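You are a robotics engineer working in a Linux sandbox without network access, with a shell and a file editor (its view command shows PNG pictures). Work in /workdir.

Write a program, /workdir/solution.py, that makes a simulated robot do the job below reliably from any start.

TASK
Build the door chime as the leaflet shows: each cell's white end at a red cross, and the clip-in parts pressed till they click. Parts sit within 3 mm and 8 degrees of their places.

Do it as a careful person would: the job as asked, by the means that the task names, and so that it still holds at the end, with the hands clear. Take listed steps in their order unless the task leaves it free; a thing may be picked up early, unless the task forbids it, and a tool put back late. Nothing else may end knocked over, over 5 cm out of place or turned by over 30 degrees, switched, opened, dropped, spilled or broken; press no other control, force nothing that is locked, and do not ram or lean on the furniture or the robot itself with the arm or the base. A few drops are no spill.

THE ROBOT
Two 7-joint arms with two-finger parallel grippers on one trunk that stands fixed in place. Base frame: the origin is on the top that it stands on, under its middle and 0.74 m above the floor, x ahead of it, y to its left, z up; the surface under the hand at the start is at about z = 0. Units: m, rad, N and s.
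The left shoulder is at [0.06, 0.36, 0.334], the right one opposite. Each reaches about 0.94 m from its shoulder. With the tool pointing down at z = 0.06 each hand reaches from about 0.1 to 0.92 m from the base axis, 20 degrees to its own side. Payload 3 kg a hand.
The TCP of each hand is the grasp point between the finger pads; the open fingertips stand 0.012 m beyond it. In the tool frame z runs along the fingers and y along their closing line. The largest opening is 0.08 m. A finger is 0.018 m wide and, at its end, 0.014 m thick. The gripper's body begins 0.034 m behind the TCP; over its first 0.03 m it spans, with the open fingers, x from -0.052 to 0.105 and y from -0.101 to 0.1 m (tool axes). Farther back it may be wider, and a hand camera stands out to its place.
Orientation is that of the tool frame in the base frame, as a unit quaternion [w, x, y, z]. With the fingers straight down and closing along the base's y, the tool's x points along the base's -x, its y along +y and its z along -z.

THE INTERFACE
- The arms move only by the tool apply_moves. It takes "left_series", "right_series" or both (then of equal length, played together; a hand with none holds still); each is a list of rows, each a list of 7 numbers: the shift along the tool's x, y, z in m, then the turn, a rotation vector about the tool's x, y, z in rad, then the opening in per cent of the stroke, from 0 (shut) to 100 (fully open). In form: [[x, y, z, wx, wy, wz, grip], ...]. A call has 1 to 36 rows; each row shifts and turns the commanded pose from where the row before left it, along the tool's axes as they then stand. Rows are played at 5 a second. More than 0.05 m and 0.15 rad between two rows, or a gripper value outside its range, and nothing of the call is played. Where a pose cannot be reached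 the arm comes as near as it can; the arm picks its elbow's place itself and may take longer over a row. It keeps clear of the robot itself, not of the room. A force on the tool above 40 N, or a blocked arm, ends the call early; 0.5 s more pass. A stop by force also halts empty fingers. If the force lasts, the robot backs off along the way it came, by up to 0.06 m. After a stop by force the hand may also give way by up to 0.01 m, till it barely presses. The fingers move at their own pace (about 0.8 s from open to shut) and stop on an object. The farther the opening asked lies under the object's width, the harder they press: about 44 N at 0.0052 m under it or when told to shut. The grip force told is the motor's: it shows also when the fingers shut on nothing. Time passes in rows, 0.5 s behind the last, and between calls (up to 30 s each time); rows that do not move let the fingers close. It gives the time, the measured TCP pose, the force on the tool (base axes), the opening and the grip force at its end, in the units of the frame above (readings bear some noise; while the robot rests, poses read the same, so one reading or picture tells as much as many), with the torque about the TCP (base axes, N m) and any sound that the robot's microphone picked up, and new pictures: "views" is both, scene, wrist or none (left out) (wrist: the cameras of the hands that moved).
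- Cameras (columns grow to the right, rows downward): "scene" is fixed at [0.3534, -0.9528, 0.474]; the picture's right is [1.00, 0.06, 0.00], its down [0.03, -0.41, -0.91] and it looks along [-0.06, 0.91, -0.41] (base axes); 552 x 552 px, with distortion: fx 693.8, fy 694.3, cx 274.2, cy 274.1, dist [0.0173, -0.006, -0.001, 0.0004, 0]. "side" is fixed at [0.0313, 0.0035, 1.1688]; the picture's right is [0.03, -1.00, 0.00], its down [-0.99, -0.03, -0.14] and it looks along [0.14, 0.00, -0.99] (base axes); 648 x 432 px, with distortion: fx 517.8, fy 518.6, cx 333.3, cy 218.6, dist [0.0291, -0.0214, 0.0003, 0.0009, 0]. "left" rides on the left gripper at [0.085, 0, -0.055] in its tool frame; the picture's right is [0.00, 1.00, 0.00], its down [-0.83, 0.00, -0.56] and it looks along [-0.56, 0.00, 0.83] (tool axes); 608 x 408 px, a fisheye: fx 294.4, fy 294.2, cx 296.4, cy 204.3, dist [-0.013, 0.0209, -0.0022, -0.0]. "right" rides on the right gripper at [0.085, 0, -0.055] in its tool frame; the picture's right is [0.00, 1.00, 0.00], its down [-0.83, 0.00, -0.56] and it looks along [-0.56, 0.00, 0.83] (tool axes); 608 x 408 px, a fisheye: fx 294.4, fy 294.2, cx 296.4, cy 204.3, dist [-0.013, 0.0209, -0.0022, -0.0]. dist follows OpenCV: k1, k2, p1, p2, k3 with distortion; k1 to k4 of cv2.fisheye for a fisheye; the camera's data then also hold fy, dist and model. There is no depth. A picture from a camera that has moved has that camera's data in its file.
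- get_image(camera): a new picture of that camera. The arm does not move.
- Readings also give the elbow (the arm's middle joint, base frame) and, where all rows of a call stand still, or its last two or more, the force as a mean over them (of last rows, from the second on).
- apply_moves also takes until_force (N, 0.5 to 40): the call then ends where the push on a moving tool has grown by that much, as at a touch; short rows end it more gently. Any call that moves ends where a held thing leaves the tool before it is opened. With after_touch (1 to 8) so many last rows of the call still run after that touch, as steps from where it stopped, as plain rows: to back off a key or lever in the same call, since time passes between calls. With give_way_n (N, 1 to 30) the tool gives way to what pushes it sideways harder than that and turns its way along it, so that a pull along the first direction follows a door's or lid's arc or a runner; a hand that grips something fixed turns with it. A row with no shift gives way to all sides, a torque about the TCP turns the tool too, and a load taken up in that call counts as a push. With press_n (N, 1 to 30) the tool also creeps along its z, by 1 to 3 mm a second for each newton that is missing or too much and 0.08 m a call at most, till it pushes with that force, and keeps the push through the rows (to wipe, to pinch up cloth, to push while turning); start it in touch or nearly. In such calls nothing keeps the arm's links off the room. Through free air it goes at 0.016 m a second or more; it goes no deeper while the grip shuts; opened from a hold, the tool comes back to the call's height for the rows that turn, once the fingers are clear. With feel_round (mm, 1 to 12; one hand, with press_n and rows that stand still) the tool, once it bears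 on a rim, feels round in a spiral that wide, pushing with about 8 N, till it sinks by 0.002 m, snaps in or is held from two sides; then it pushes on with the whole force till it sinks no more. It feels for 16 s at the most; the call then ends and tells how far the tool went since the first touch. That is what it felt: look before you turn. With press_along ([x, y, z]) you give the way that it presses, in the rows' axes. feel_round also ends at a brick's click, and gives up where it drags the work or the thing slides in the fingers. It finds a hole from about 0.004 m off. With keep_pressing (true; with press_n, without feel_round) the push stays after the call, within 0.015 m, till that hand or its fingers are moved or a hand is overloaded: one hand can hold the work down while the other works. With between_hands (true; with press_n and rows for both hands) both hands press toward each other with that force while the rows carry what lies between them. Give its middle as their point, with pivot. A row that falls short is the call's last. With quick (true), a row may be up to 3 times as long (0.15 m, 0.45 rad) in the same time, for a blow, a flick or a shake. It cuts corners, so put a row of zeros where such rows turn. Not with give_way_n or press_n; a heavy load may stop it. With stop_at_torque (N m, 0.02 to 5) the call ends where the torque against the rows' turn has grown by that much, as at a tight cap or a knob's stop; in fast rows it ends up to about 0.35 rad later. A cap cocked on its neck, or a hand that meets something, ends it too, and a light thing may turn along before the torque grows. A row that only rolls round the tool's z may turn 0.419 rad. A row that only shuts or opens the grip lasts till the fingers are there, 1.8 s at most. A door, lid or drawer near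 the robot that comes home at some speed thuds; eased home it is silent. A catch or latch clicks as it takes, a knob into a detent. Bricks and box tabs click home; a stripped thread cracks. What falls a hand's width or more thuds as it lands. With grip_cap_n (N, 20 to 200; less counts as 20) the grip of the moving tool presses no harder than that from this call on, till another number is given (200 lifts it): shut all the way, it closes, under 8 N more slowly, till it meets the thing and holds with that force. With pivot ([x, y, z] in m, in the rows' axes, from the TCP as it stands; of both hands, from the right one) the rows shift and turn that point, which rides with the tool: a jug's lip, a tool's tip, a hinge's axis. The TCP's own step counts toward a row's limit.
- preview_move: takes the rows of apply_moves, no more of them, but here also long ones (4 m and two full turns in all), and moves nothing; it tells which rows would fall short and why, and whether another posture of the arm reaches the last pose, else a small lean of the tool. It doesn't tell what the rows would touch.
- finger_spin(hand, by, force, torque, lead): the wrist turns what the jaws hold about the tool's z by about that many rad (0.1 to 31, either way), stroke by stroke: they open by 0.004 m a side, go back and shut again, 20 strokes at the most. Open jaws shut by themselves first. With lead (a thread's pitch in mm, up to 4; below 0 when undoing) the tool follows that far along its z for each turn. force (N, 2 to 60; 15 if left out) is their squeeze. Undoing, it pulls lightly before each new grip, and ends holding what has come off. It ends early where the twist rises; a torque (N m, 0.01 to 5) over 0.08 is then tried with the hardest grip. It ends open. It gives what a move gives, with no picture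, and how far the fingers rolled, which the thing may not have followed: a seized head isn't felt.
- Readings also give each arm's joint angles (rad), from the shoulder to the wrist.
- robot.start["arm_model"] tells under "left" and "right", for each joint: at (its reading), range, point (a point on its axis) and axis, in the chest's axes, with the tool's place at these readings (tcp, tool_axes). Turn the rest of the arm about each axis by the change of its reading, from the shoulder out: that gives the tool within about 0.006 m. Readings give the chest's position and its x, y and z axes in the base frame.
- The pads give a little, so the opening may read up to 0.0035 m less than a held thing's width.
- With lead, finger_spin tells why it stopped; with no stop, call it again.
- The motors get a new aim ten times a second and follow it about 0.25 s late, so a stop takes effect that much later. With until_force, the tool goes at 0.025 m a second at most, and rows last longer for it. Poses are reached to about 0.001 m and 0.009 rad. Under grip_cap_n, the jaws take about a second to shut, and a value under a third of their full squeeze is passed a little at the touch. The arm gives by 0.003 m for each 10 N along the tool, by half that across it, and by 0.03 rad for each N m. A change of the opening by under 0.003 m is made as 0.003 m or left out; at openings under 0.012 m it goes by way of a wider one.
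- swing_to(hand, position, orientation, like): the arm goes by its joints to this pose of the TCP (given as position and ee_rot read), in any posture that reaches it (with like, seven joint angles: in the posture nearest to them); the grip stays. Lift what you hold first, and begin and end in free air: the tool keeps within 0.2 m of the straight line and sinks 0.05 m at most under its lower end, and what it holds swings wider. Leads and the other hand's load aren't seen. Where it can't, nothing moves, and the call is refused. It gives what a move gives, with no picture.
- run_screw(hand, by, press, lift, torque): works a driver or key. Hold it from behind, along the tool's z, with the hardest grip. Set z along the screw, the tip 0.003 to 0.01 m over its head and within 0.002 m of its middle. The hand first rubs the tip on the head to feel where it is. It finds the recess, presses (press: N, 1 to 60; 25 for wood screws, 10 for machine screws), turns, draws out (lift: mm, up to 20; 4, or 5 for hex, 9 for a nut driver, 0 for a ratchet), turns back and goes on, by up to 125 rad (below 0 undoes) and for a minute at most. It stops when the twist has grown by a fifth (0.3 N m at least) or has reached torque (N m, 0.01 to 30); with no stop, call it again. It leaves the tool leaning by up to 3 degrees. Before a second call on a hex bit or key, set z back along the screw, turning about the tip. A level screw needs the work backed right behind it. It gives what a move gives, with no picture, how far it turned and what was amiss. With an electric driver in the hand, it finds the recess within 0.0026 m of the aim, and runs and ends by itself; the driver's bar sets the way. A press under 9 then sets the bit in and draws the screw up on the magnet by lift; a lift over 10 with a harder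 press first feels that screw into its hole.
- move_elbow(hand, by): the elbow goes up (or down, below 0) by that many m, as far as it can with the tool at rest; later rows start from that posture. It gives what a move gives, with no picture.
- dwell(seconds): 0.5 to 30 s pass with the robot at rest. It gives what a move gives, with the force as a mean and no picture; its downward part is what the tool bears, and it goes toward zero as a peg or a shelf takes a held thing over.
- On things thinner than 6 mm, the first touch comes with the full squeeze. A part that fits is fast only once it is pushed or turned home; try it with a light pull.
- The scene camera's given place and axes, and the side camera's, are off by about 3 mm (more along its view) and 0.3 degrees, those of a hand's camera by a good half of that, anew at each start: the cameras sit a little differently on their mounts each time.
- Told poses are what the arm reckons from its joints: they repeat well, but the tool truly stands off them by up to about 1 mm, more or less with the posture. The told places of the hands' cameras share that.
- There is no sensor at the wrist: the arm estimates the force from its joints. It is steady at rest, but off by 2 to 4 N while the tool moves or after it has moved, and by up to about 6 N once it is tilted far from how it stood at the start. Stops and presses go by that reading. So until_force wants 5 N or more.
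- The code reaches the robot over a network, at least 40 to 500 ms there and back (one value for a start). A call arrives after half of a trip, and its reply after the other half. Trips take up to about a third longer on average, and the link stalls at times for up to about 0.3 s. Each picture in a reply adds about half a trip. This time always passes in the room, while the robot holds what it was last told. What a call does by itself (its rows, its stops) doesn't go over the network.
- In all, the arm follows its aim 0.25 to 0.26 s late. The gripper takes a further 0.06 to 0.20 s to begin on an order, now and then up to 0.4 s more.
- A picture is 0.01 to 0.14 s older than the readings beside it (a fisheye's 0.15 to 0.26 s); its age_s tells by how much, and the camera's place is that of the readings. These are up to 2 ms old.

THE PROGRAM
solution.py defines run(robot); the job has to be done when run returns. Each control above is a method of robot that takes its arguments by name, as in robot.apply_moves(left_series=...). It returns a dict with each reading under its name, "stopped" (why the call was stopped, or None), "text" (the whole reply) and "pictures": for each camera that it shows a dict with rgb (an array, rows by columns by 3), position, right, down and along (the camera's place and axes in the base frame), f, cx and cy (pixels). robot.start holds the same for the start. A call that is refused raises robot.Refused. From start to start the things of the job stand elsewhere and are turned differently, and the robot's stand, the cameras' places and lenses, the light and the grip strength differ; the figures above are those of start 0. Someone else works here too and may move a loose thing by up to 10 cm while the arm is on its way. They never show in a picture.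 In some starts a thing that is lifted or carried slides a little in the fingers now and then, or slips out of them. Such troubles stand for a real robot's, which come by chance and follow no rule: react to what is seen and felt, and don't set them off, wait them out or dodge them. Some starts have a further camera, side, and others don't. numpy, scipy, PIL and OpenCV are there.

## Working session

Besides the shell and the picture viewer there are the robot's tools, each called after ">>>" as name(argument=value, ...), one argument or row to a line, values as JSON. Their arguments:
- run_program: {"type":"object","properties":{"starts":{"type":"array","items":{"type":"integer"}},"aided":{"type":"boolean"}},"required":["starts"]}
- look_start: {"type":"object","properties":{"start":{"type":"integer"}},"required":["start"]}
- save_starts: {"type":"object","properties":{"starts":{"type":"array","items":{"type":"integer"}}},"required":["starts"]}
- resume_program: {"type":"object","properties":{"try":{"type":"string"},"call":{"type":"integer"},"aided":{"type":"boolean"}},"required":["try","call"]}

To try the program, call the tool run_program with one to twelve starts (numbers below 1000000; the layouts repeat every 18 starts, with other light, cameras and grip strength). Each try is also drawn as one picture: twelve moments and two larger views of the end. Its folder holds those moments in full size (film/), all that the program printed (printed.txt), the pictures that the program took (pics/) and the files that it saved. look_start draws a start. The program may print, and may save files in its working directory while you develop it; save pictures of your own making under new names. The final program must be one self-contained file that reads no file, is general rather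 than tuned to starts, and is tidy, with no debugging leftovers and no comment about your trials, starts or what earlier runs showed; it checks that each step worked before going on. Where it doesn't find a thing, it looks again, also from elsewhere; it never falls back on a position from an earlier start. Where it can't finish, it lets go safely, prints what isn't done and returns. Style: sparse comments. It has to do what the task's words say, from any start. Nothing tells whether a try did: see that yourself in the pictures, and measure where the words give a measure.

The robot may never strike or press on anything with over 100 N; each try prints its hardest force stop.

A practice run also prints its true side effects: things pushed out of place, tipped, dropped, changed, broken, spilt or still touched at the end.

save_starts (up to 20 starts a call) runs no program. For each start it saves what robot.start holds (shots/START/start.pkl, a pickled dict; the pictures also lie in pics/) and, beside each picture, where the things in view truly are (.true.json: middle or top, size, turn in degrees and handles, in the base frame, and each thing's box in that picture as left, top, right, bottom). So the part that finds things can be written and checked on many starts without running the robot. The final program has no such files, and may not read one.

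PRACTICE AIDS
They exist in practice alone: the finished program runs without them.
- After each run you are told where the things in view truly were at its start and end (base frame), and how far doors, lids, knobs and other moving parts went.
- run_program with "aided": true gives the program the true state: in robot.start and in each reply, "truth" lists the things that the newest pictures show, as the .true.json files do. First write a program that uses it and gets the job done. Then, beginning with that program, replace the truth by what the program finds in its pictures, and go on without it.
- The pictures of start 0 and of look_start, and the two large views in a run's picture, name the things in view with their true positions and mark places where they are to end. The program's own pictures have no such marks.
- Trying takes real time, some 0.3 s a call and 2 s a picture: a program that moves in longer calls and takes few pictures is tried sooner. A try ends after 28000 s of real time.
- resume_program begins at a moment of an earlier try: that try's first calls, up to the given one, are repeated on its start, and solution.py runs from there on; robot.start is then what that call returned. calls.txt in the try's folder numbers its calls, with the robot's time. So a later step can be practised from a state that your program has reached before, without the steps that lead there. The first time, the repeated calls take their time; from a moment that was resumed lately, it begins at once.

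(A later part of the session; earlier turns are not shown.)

View /workdir/runs/025_start109/film.png

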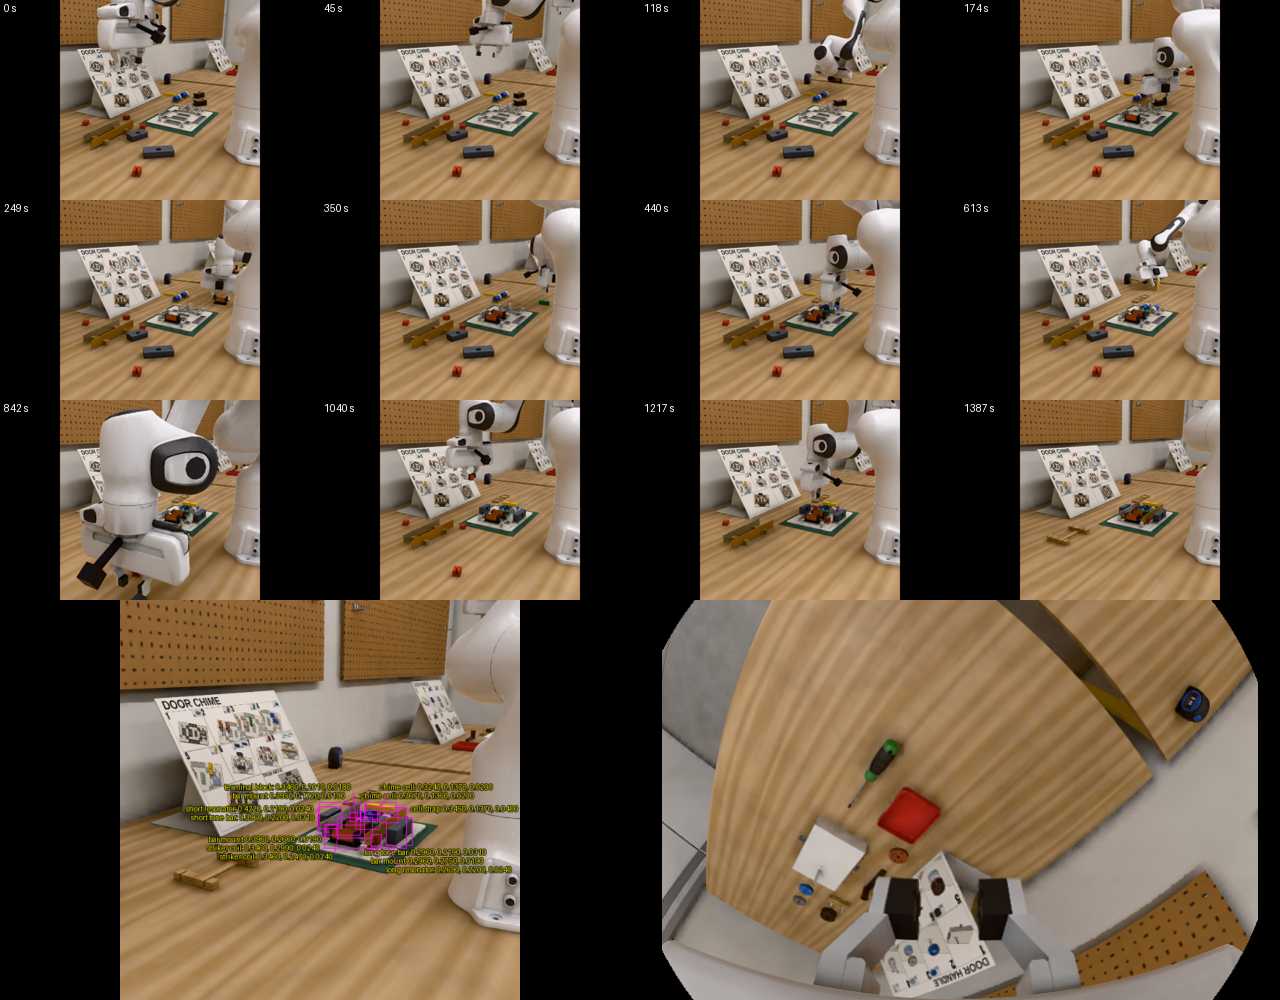

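```bash
cd /workdir; export OMP_NUM_THREADS=1; cat src/d_arm.py; python - <<'EOF'
from rp import *
import glob
b=Builder(types.SimpleNamespace(start=st)); print(b.arms[0].chain.low,b.arms[0].chain.high)
for n in (107,108,109,110,112,113):
    v=loadv(f'runs/025_start109/v{n}.pkl'); print(n,v.d['angles'],b.arms[0].chain.links(v.d['angles'])[3,:3,3])
A=[]
for f in glob.glob('runs/025_*/v*.pkl'):
    d=pickle.load(open(f,'rb')); ch=b.arms[d['side']=='right'].chain; L=ch.links(d['angles']); A.append((*d['angles'],L[3,2,3],d['tcp'][2,3]))
A=np.array(A); np.save('/tmp/A.npy',A)
print(len(A)); print(np.percentile(A,[0,1,5,50,95,99,100],axis=0))
print(A[np.argsort(A[:,7])[:12]])
EOF
```

```text
# ---------------------------------------------------------------- the arms' kinematics

LINKS = [frame((length, -np.sin(twist) * offset, np.cos(twist) * offset), rot(twist * EX)) for length, offset, twist in zip(
    (0, 0, 0, 0.0825, -0.0825, 0, 0.088), (0.334, 0, 0.316, 0, 0.384, 0, 0), np.array([0, -1, 1, 1, -1, 1, 1]) * np.pi / 2)]
FLANGE = frame((0, 0, 0.207), rot(np.pi * EZ))
ZERO = np.array([0, 0, 0, 0, 0, np.pi, 0])
STRETCHED, FOLDED = -0.65, -2.84  # The elbow's limit, and the tightest bend at which a swing may end.
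DOWN = np.diag([-1.0, 1.0, -1.0])


def spun(angles):
    """Turns about z, as poses."""
    poses = np.zeros(np.shape(angles) + (4, 4)) + np.eye(4)
    poses[..., 0, 0] = poses[..., 1, 1] = np.cos(angles)
    poses[..., 1, 0], poses[..., 0, 1] = np.sin(angles), -np.sin(angles)
    return poses


def twist(angles):
    """Above 0 where the elbow is swung far out or the wrist is turned over."""
    return (np.abs(angles[..., [1, 2, 4]]) - (1.5, 1.6, 1.8)).max(-1)


class Chain:
    """One arm's joints. Angles are those of the link table; readings() gives them as the robot counts them."""

    def __init__(self, side, model):
        mirror = 1 if side == "right" else -1
        self.base = frame((0.06, -0.36 * mirror, 0))
        self.signs = np.array([mirror, 1, mirror, -1, mirror, -1, mirror])
        self.low, self.high = np.sort(self.angles(np.transpose(model["range"])), 0)
        self.high[3] = STRETCHED

    def angles(self, readings):
        return ZERO + self.signs * np.asarray(readings)

    def readings(self, angles):
        return ((angles - ZERO) * self.signs).tolist()

    def links(self, angles):
        """The poses of the seven links and of the tool."""
        pose, poses, turns = self.base, [], spun(angles)
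        for joint, link in enumerate(LINKS):
            pose = pose @ link @ turns[..., joint, :, :]
            poses.append(pose)
        return np.stack(poses + [pose @ FLANGE], -3)

    def outward(self, place):
        return unit((place - self.base[:3, 3]) * [1, 1, 0])

    def slack(self, angles):
        return np.minimum(angles - self.low, self.high - angles).min(-1)

    def postures(self, tool, count=72):
        """All postures that reach a pose of the tool, sampled over the last joint."""
        q7 = np.tile(np.linspace(self.low[6], self.high[6], count), 2)
        wrist = inverse(self.base) @ tool @ inverse(FLANGE) @ spun(-q7) @ inverse(LINKS[6])
        back = np.einsum("nij,ni->nj", wrist[:, :3, :3], LINKS[0][:3, 3] - wrist[:, :3, 3])
        upper, fore = np.hypot(0.316, 0.0825), np.hypot(0.384, 0.0825)
        with np.errstate(invalid="ignore"):
            inner = np.arccos((upper ** 2 + fore ** 2 - np.sum(back ** 2, 1)) / (2 * upper * fore))
            q4 = inner - np.pi - np.arctan2(0.0825, 0.316) - np.arctan2(0.0825, 0.384)
            forearm = LINKS[2] @ LINKS[3] @ spun(q4) @ LINKS[4]
            shoulder = -np.einsum("nij,ni->nj", forearm[:, :3, :3], forearm[:, :3, 3])
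            q6 = np.arctan2(back[:, 0], back[:, 1]) + np.repeat([1, -1], count) * np.arccos(shoulder[:, 2] / np.hypot(*back.T[:2]))
        q6 = (q6 - self.low[5]) % (2 * np.pi) + self.low[5]
        seen = np.einsum("nij,nj->ni", (LINKS[5] @ spun(q6))[:, :3, :3], back) * shoulder[:, :1]
        q5 = -np.arctan2(seen[:, 1], seen[:, 0])
        rest = LINKS[3] @ spun(q4) @ LINKS[4] @ spun(q5) @ LINKS[5] @ spun(q6)
        axes = wrist[:, :3, :3] @ rest[:, :3, :3].transpose(0, 2, 1)
        angles = np.vstack([np.c_[np.arctan2(way * axes[:, 1, 2], way * axes[:, 0, 2]), way * np.arccos(np.clip(axes[:, 2, 2], -1, 1)),
                                  np.arctan2(way * axes[:, 2, 1], -way * axes[:, 2, 0]), q4, q5, q6, q7] for way in (1, -1)])
        return angles[self.slack(angles) > 0]

    def follow(self, angles, tool):
        """The nearest postures that reach a pose close by."""
        for _ in range(3):
            poses = self.links(angles)
            here, axes = poses[:, 7], poses[:, :7, :3, 2]
            slopes = np.concatenate([np.cross(axes, here[:, None, :3, 3] - poses[:, :7, :3, 3]), axes], 2)
            miss = np.c_[tool[:3, 3] - here[:, :3, 3], 0.5 * np.cross(here[:, :3, :3], tool[None, :3, :3], axis=1).sum(2)]
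            pull = np.linalg.solve(slopes.transpose(0, 2, 1) @ slopes + 1e-4 * np.eye(6), miss[..., None])
            angles = angles + (slopes @ pull)[..., 0]
        return angles
[-2.86 -1.73 -2.86 -3.04 -2.86  0.02 -2.08] [ 2.86  1.73  2.86 -0.65  2.86  3.72  3.65]
107 [ 0.99  0.36  0.43 -2.42 -0.95  2.21  2.74] [0.13 0.53 0.6 ]
108 [-0.26  1.02  0.75 -2.66 -1.23  3.46  2.51] [0.36 0.34 0.45]
109 [ 2.46  0.57 -0.95 -2.48 -0.13  2.52  2.17] [-0.06  0.54  0.57]
110 [ 2.29 -0.53 -1.25 -2.68 -0.12  2.51  1.7 ] [0.21 0.31 0.62]
112 [ 2.67  0.78 -1.09 -2.48  0.28  2.51  1.88] [-0.13  0.54  0.53]
113 [ 1.45  0.55 -0.5  -2.21  0.98  1.73  0.24] [0.13 0.58 0.56]
1566
[[-2.43 -0.99 -2.23 -3.04 -2.71  1.27 -3.57  0.32  0.01]
 [-1.8  -0.53 -1.35 -2.97 -1.69  1.49 -3.39  0.38  0.02]
 [-1.09 -0.34 -1.08 -2.88 -1.14  1.6  -2.92  0.47  0.02]
 [ 0.04  0.33 -0.09 -2.54  0.04  2.7   0.01  0.61  0.08]
 [ 1.26  0.99  1.1  -1.77  1.15  3.    2.55  0.66  0.32]
 [ 1.82  1.26  1.43 -1.15  1.68  3.48  3.32  0.66  0.35]
 [ 2.67  1.52  2.55 -0.78  2.67  3.6   3.59  0.66  0.35]]
[[-0.68  1.52 -1.22 -0.93  0.69  1.79  1.69  0.32  0.07]
 [ 0.49  1.49  1.23 -1.17 -0.72  1.8  -1.72  0.33  0.07]
 [-0.74  1.37 -0.98 -0.84  1.01  1.84  2.6   0.35  0.08]
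 [-0.66  1.36 -1.03 -0.92  0.85  1.27  2.79  0.36  0.08]
 [-0.63  1.34 -0.96 -1.18  0.43  2.29  1.3   0.36  0.08]
 [-0.56  1.31 -0.89 -1.11  0.26  1.37 -0.81  0.36  0.07]
 [-0.85  1.32 -0.98 -0.78  0.96  1.77  0.29  0.37  0.13]
 [-0.3   1.35 -1.15 -1.46  0.96  2.14  1.1   0.37  0.07]
 [-1.08  1.42  1.45 -2.8  -1.64  1.75 -2.99  0.37  0.09]
 [-0.4   1.35  1.26 -2.37 -0.97  2.09 -1.49  0.38  0.07]
 [-0.74  1.31 -1.1  -0.94  1.08  1.77  0.21  0.38  0.13]
 [-0.79  1.24 -0.74 -0.94  0.75  1.95 -0.26  0.38  0.09]]
```

```bash
cd /workdir; ls -t *.py | head -30; cat bb.py | head -60; cat exp/e13.py
```

```text
cs.py
rp.py
mc3.py
mc2.py
mc.py
sv.py
solution.py
fake.py
bb.py
bc.py
bs.py
sb.py
pb.py
fb4.py
fb3.py
e1.py
x.py
pd.py
show2.py
fb2.py
fb.py
mksub.py
ho.py
bundle.py
gt.py
ed.py
cal.py
pt.py
nw.py
picks.py
"""bar benchmark: python bb.py [step]; cases from 024 (truth) and 023 (hand labels)"""
from dev import *
import S, glob, re, ast, sys, time, multiprocessing as mp
from fb3 import sc, CASES
S.note=lambda *a:None
def cases():
    out=[]
    for run in sorted(glob.glob('runs/024_*')):
        truth={}; kind=None; drop=0; pend=None
        for l in open(run+'/log.txt'):
            if ' truth ' in l:
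                t=ast.literal_eval(l[l.index('{'):]); truth[t['name']]=t
            elif 'FORCED DROP' in l:
                kind=' '.join(l.split()[3:6]); drop+=1; truth={}
            elif re.search(r'\[v\d+\]',l): pend=re.search(r'v\d+',l).group()
            elif kind and l.split()[1] in('spot','bar') and l.split()[2]!='pose' and kind in truth:
                t=truth[kind]; out.append((run,pend,kind,drop,np.array(t['centre']),t['yaw'],t['tilt']))
    return out
def aimpoint(v):
    o,r=v.pose[:3,3],v.pose[:3,2]; return o+r*(0.01-o[2])/r[2]
def judge(v,line,c,yaw):
    d=np.array([np.cos(yaw*DEG),np.sin(yaw*DEG),0]); n=sight_plane(v.pose,line)
    return np.abs((c+np.outer((-.06,.06),d)-v.pose[:3,3])@n).max(), abs((line[:3,3]-c)@d)
def one(case):
    run,f,kind,drop,c,yaw,tilt=case; v=loadv(f'{run}/{f}.pkl'); kind=KINDS[kind]; near=aimpoint(v)
    d=np.array([np.cos(yaw*DEG),np.sin(yaw*DEG),0]); P=c+np.outer(np.linspace(-1,1,9)*kind.body[0],d)
    vis=(v.covers(v.project(P))&(v.render(unit(P-v.pose[:3,3]),[])[1]!=UNKNOWN)).mean()*(np.linalg.norm(near-c)<0.15)
    pl=v.d['plate']
    def allowed(p):
        x,y,_=np.moveaxis(p-pl[:3,3],-1,0); return (np.abs(y)<0.66)&(x<0.45)&(p[...,0]>0)
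    s,line=spot_bar(v,kind,near,sc(v,kind),allowed); side,along=judge(v,line,c,yaw)
    return run[-3:],f,kind.name[:5],drop,vis,s,side,along,(c*1e3).round(),line[:2,3].round(3)
import os

if __name__=='__main__':
    C=cases(); seen=collections.Counter(); K=[]
    for c in C:
        seen[c[0],c[3]]+=1; n=seen[c[0],c[3]]
        if n<=3 or n in (5,9): K.append(c)
    if len(sys.argv)>1: K=[c for c in K if c[2].startswith(sys.argv[1])]
    print(len(C),len(K)); t=time.time()
    R=mp.Pool(2).map(one,K); pickle.dump(R,open('/tmp/bb.pkl','wb'))
    hit=[r for r in R if r[4]>0.7 and r[6]<0.022 and r[5]>0.55]; miss=[r for r in R if r[4]>0.7 and not(r[6]<0.022 and r[5]>0.55)]; false=[r for r in R if r[6]>=0.022 and r[5]>0.5]
    print('hit',len(hit),'miss',len(miss),'false',len(false),'mean hit score %.2f'%np.mean([r[5] for r in hit]),'t %.0f'%(time.time()-t))
    T=np.array([r[5] for r in R if r[4]>0.7 and r[6]<0.022]); F=np.sort([r[5] for r in R if r[6]>=0.022])[::-1]
    print('  located',len(T),'of',sum(r[4]>0.7 for r in R),'true above .5/.6/.7/.8',[(T>x).sum() for x in (.5,.6,.7,.8)],'false',F[:10].round(2))
    for name,L in () if os.environ.get('Q') else  (('miss',miss),('false',false)):
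        for r in L: print(name,*r[:4],'vis %.1f score %.2f side %.0f along %.0f'%(r[4],r[5],r[6]*1e3,r[7]*1e3),r[8],r[9]*1e3)


class Enough(Exception): pass
RNG = [None]; RACK = {}; LIMIT = [0]
def _insert(self, arm, move):
    part = arm.held; rng = RNG[0]; kind = part.kind
    if _clock[0] > LIMIT[0]:
        note('CYCLE DONE (last)')
    else:
        note('CYCLE DONE')
    for _ in range(8):
        s = rng.uniform(0.0, 0.95)
        at = RACK[kind] + (move.pose[:3, 3] - RACK[kind]) * s + rng.normal(0, 0.015, 3); at[2] = rng.uniform(0.06, 0.13)
        pose = frame(at, yawed(rng.normal(0, 0.35), move.pose[:3, :3]))
        try:
            self.go(arm, pose @ inverse(part.in_hand)); break
        except Trouble as trouble:
            note('no drop place', trouble)
            if not self.still_holds(arm): raise
    note('FORCED DROP', kind.name, s, arm.pose[:3, 3])
    arm.opening = 0.015; arm.play([arm.pose] * 2)
    arm.opening = 0.0; arm.play([arm.pose])
    if _clock[0] > LIMIT[0]: raise Enough
    raise Trouble('forced drop')
Builder.insert = _insert
_adv = Builder.advance
def _advance(self, kind, place, shunned):
    if _clock[0] > LIMIT[0] + 70: raise Enough
    return _adv(self, kind, place, shunned)
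Builder.advance = _advance
_rep = Arm.take
def _take3(self, reply):
    if reply.get('pictures') and reply.get('truth'):
        for t in reply['truth']:
            if 'tone bar' in t['name']: note('      truth', {k: v for k, v in t.items() if k != 'box'})
    return _rep(self, reply)
Arm.take = _take3

def run(robot):
    RNG[0] = np.random.default_rng(int(abs(robot.start['left_position'][0]) * 1e5) + 1)
    builder = Builder(robot)
    try:
        builder.survey()
        for part in builder.loose: RACK[part.kind] = part.centre
        for step, limit in ((13, 420), (12, 760)):
            LIMIT[0] = limit
            try:
                builder.install(*STEPS[step])
            except Enough:
                builder.free_hands()
                if STEPS[step][0] in builder.missing():
                    with contextlib.suppress(Trouble):
                        builder.inspect(builder.choose(*STEPS[step]))
            except Trouble as trouble:
                print('GAVE UP', step, trouble)
                builder.free_hands()
    except Trouble as trouble:
        print('stopped', trouble)
```

```bash
cd /workdir; export OMP_NUM_THREADS=1; cp -r src src_bak11; Q=1 python bb.py; cat > sv2.py <<'EOF'
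"""survey offline: which parts are found"""
from rp import *
import S,multiprocessing as mp
S.note=lambda *a:None
def one(d):
    b=Builder(types.SimpleNamespace(start=st)); views=[loadv(f'{d}/v{i:03d}.pkl') for i in range(8)]
    b.plate,b.leaflet=find_plate(views),find_leaflet(views)
    if b.plate is None or b.leaflet is None: return d,'NOT FOUND'
    v14=loadv(f'{d}/v014.pkl')
    if v14.d['plate'] is not None:
        b.plate=v14.d['plate']
        for v in views:
            for n in (10,13,14,15,16,17,18,19,20,21,22,23,24,25,26,27,28,29,30,31,32,33,34,35,36,37,38,39,40):
                w=pickle.load(open(f'{d}/v{n:03d}.pkl','rb'))
                if n>13 and w['side']==v.d['side']: v.mount=w['mount']; break
    b.chart_table(views)
    s=int(d.split('start')[1])%18
    import fake
    _,_,parts=fake.world(S,s)
    bad=[(p.kind.name,(p.centre*1e3).round().tolist()) for p in b.loose if not any(q.kind is p.kind and np.linalg.norm(q.centre-p.centre)<0.015 for q in parts)]
    lost=[(q.kind.name,(q.centre*1e3).round().tolist()) for q in parts if not any(q.kind is p.kind and np.linalg.norm(q.centre-p.centre)<0.015 for p in b.loose)]
    return d[5:],'wrong',bad,'lost',lost
if __name__=='__main__':
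    for r in mp.Pool(2).imap(one,sys.argv[1:]): print(*r,flush=True)
EOF
python sv2.py runs/025_* runs/023_*
```

```text
808 263
hit 219 miss 37 false 5 mean hit score 0.88 t 136
  located 232 of 256 true above .5/.6/.7/.8 [np.int64(223), np.int64(215), np.int64(204), np.int64(176)] false [0.8  0.64 0.57 0.57 0.51 0.48 0.47 0.45 0.44 0.42]
025_start102 wrong [] lost []
025_start103 wrong [('strap', [459.0, 215.0, 9.0])] lost [('strap', [551.0, -395.0, 6.0])]
025_start104 wrong [] lost []
025_start105 wrong [] lost []
025_start106 wrong [] lost []
025_start107 wrong [('short tone bar', [705.0, 260.0, 19.0])] lost [('strap', [207.0, -296.0, 6.0]), ('short tone bar', [500.0, 255.0, 19.0])]
025_start108 wrong [] lost []
025_start109 wrong [] lost []
025_start110 wrong [] lost []
025_start111 wrong [] lost []
025_start112 wrong [] lost []
runs/025_start113 NOT FOUND
023_start59 wrong [('short resonator', [159.0, 122.0, 33.0])] lost [('coil', [146.0, 124.0, 12.0])]
023_start70 wrong [] lost []
023_start72 wrong [] lost []
023_start73 wrong [] lost []
023_start74 wrong [] lost []
023_start76 wrong [] lost []
023_start78 wrong [] lost []
023_start81 wrong [] lost []
023_start82 wrong [] lost []
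023_start85 wrong [] lost []
023_start87 wrong [] lost []
023_start89 wrong [('strap', [453.0, 251.0, 13.0])] lost [('strap', [207.0, -296.0, 6.0])]
```

```bash
cd /workdir; export OMP_NUM_THREADS=1; python - <<'EOF'
from ed import sub
sub('b_models.py','"mat": ((45, 85, 65), (28, 50, 35))','"mat": ((50, 80, 56), (25, 50, 28))')
sub('c_xchart.py','if score > 1.4 and quality > 0.35 else None','if score > 0.8 and quality > 0.4 else None')
sub('h_bench.py','''            taken = [TRUNK] + [bulk_box(part.kind.shape, part.pose, 7 * MM) for part in self.loose if paint in (part.kind.paint, GREY)]
            taken += self.clutter if distance > 0.25 else []
''','''            afar = distance > 0.25
            taken = [TRUNK] + afar * self.clutter + [bulk_box(part.kind.shape, part.pose, 7 * MM) for part in self.loose
                                                     if paint in (part.kind.paint, GREY) or (afar and part.on_edge)]
'''.replace('afar = distance > 0.25','afar = bool(distance > 0.25)'))
sub('h_bench.py','''    def distance(self, place):
        return bulk_box(self.kind.shape, self.pose).distances(place[None]).min()
''','''    def distance(self, place):
        return bulk_box(self.kind.shape, self.pose).distances(place[None]).min()

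    def overlaps(self, other):
        """Whether the two would fill the same space, so that one of them is a false sighting."""
        boxes, others = (Boxes.around(part.kind.shape.bounds, part.pose) for part in (self, other))
        return other is not self and other.kind not in BARS and boxes.gaps(others).min() < -5 * MM
''')
sub('j_work.py','''            self.notice(views[-1:])
            sighting = self.recognise(views, part.kind.paint, place, part) if part in self.loose else None
''','''            self.notice(views[-1:])
            self.loose = [other for other in self.loose if part not in self.loose or not part.overlaps(other)]
            sighting = self.recognise(views, part.kind.paint, place, part) if part in self.loose else None
''')
sub('j_work.py','''other.distance(place) < 0.1:
                self.inspect(other)
''','''other.distance(place) < 0.1:
                other.checked = False
                self.inspect(other)
''')
EOF
python sv.py runs/025_start113 runs/025_start111 runs/023_start72 runs/025_start108; Q=1 python bb.py; python sv2.py runs/025_* runs/023_*
```

```text
runs/025_start113 mat 2.77 [0.35 0.22] [0.32, 0.63] leaf 2.38 [0.59 0.14]
runs/025_start111 mat 3.08 [0.35 0.02] [0.39, 0.79] leaf 2.39 [0.6  0.05]
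runs/023_start72 mat 2.97 [0.25 0.02] [0.36, 0.56] leaf 2.36 [0.5  0.02]
runs/025_start108 mat 3.38 [0.24 0.02] [0.49, 0.92] leaf 2.32 [0.5  0.02]
808 263
hit 221 miss 35 false 4 mean hit score 0.89 t 117
  located 233 of 256 true above .5/.6/.7/.8 [np.int64(225), np.int64(218), np.int64(209), np.int64(182)] false [0.66 0.57 0.57 0.51 0.48 0.47 0.44 0.42 0.4  0.37]
025_start102 wrong [] lost []
025_start103 wrong [] lost []
025_start104 wrong [] lost []
025_start105 wrong [] lost []
025_start106 wrong [] lost []
025_start107 wrong [('short tone bar', [705.0, 260.0, 19.0])] lost [('strap', [207.0, -296.0, 6.0]), ('short tone bar', [500.0, 255.0, 19.0])]
025_start108 wrong [] lost []
025_start109 wrong [] lost []
025_start110 wrong [] lost []
025_start111 wrong [] lost []
025_start112 wrong [] lost []
025_start113 wrong [] lost []
023_start59 wrong [('short resonator', [159.0, 122.0, 33.0])] lost [('coil', [146.0, 124.0, 12.0])]
023_start70 wrong [] lost []
023_start72 wrong [] lost []
023_start73 wrong [] lost []
023_start74 wrong [] lost []
023_start76 wrong [] lost []
023_start78 wrong [] lost []
023_start81 wrong [] lost []
023_start82 wrong [] lost []
023_start85 wrong [] lost []
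023_start87 wrong [] lost []
023_start89 wrong [] lost [('strap', [207.0, -296.0, 6.0])]
```

```bash
cd /workdir; export OMP_NUM_THREADS=1; python - <<'EOF'
from ed import sub
sub('c_xchart.py','if score > 0.8 and quality > 0.4 else None','if score > 0.8 and quality > 0.35 else None')
sub('h_bench.py','''        """Adds the bars that the views show standing in their rack."""
        for kind in BARS:
            chart = table_chart(RACK_FLOOR + 2 * kind.body[2])
            allowed = (self.clearances(chart.points, self.loose) > 0.02) & (np.linalg.norm(chart.points - self.plate[:3, 3], axis=-1) < 0.65)
''','''        """Adds the bars that the views show standing side by side in their rack."""
        middle, reach = self.plate[:3, 3], 0.65
        for kind in (LONG_BAR, SHORT_BAR):
            chart = table_chart(RACK_FLOOR + 2 * kind.body[2])
            allowed = (self.clearances(chart.points, self.loose) > 0.02) & (np.linalg.norm(chart.points - middle, axis=-1) < reach)
''')
sub('h_bench.py','''                self.loose.append(Part(kind, top @ under_top(kind)))
''','''                self.loose.append(Part(kind, top @ under_top(kind)))
                middle, reach = top[:3, 3], 0.2
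''')
EOF
cat > exp/e14.py <<'EOF'


RNG = [None]
def wiggle(arm, home, amp, pre, cell):
    low = shifted(home, (arm.pose[2, 3] - home[2, 3] - pre * MM) * EZ)
    offs = [(0, 0), (0, amp), (0, -amp), (0, 0)] + ([] if cell else [(amp, 0), (-amp, 0), (0, 0)])
    arm.play([low @ frame((x * MM, y * MM, 0)) for x, y in offs for _ in range(2)], until_force=30)
def circle(arm, home, amp, pre, cell):
    low = shifted(home, (arm.pose[2, 3] - home[2, 3] - pre * MM) * EZ)
    offs = [(0, 0)] + [(amp * np.sin(a), amp * np.cos(a)) for a in np.radians(np.arange(0, 391, 30))] + [(0, 0)]
    arm.play([low @ frame((x * MM, y * MM, 0)) for x, y in offs], until_force=30)
_ins = Builder.insert
def _insert(self, arm, move):
    part, kind, rng = arm.held, arm.held.kind, RNG[0]
    view = self.carry(arm, move.pose)
    floor = {CELL: 0.0, STRAP: 3.0}.get(kind, 2.0) * MM
    names = ['hard', 'w1.5', 'w2.5', 'c2'] if kind is CELL else ['w1.5', 'w2.5', 'c2']
    k = int(rng.integers(12)); arm.clicked = False
    for trial in range(10 if kind in (CELL, STRAP) else 7):
        self.check_hold(part, view, MM)
        before = self.plate
        self.follow_plate(view)
        off = rng.normal(0, 0.45, 3) * MM * [1, 1, 0]
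        home = self.plate @ move.seat @ inverse(part.in_hand) @ frame(off)
        def down():
            arm.lower(shifted(home, (floor - (6 * MM if kind is CELL else 0)) * EZ), 15, 13 * MM if kind is CELL else 7 * MM)
            return (arm.pose[2, 3] - home[2, 3]) / MM
        if kind is CELL:
            h0 = down()
        else:
            arm.lower(shifted(home, (floor - 1 * MM) * EZ), 12, 9 * MM); h0 = (arm.pose[2, 3] - home[2, 3]) / MM
        name, h1, h2 = 'none', h0, h0
        if h0 > floor / MM + 0.7 + (kind is CELL) and h0 < 11:
            k += 1; name = names[k % len(names)]
            if name == 'hard':
                arm.lower(shifted(home, -10 * MM * EZ), 28, 17 * MM)
            else:
                (circle if name[0] == 'c' else wiggle)(arm, home, float(name[1:]), 3, kind is CELL)
            h1 = (arm.pose[2, 3] - home[2, 3]) / MM
            if kind is CELL: h2 = down()
            else:
                arm.lower(shifted(home, (floor - 1 * MM) * EZ), 12, 9 * MM); h2 = (arm.pose[2, 3] - home[2, 3]) / MM
        note('TRIAL', kind.name.replace(' ', '_'), name, '%.1f %.1f %.1f' % (h0, h1, h2), 'off %.1f %.1f' % tuple(off[:2] / MM), 'plate %.1f' % (gap(before, self.plate)[0] / MM), arm.clicked)
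        if arm.clicked: return 0.0
        view = arm.rise(0.025, look=True)
    return _ins(self, arm, move)
Builder.insert = _insert

def run(robot):
    RNG[0] = np.random.default_rng(int(abs(robot.start['left_position'][0]) * 1e5) + 1)
    builder = Builder(robot)
    try:
        builder.survey()
        for step in (4, 5, 8, 7):
            if _clock[0] < 470:
                builder.install(*STEPS[step])
    except Trouble as trouble:
        print('stopped', trouble)
EOF
./build.sh exp/log.py exp/e14.py; python sv2.py runs/025_start107 runs/025_start113 runs/025_start102; python -c "import ast;ast.parse(open('solution.py').read())"
```

```text
2458 solution.py
025_start107 wrong [] lost [('strap', [207.0, -296.0, 6.0])]
025_start113 wrong [] lost []
025_start102 wrong [] lost []
```

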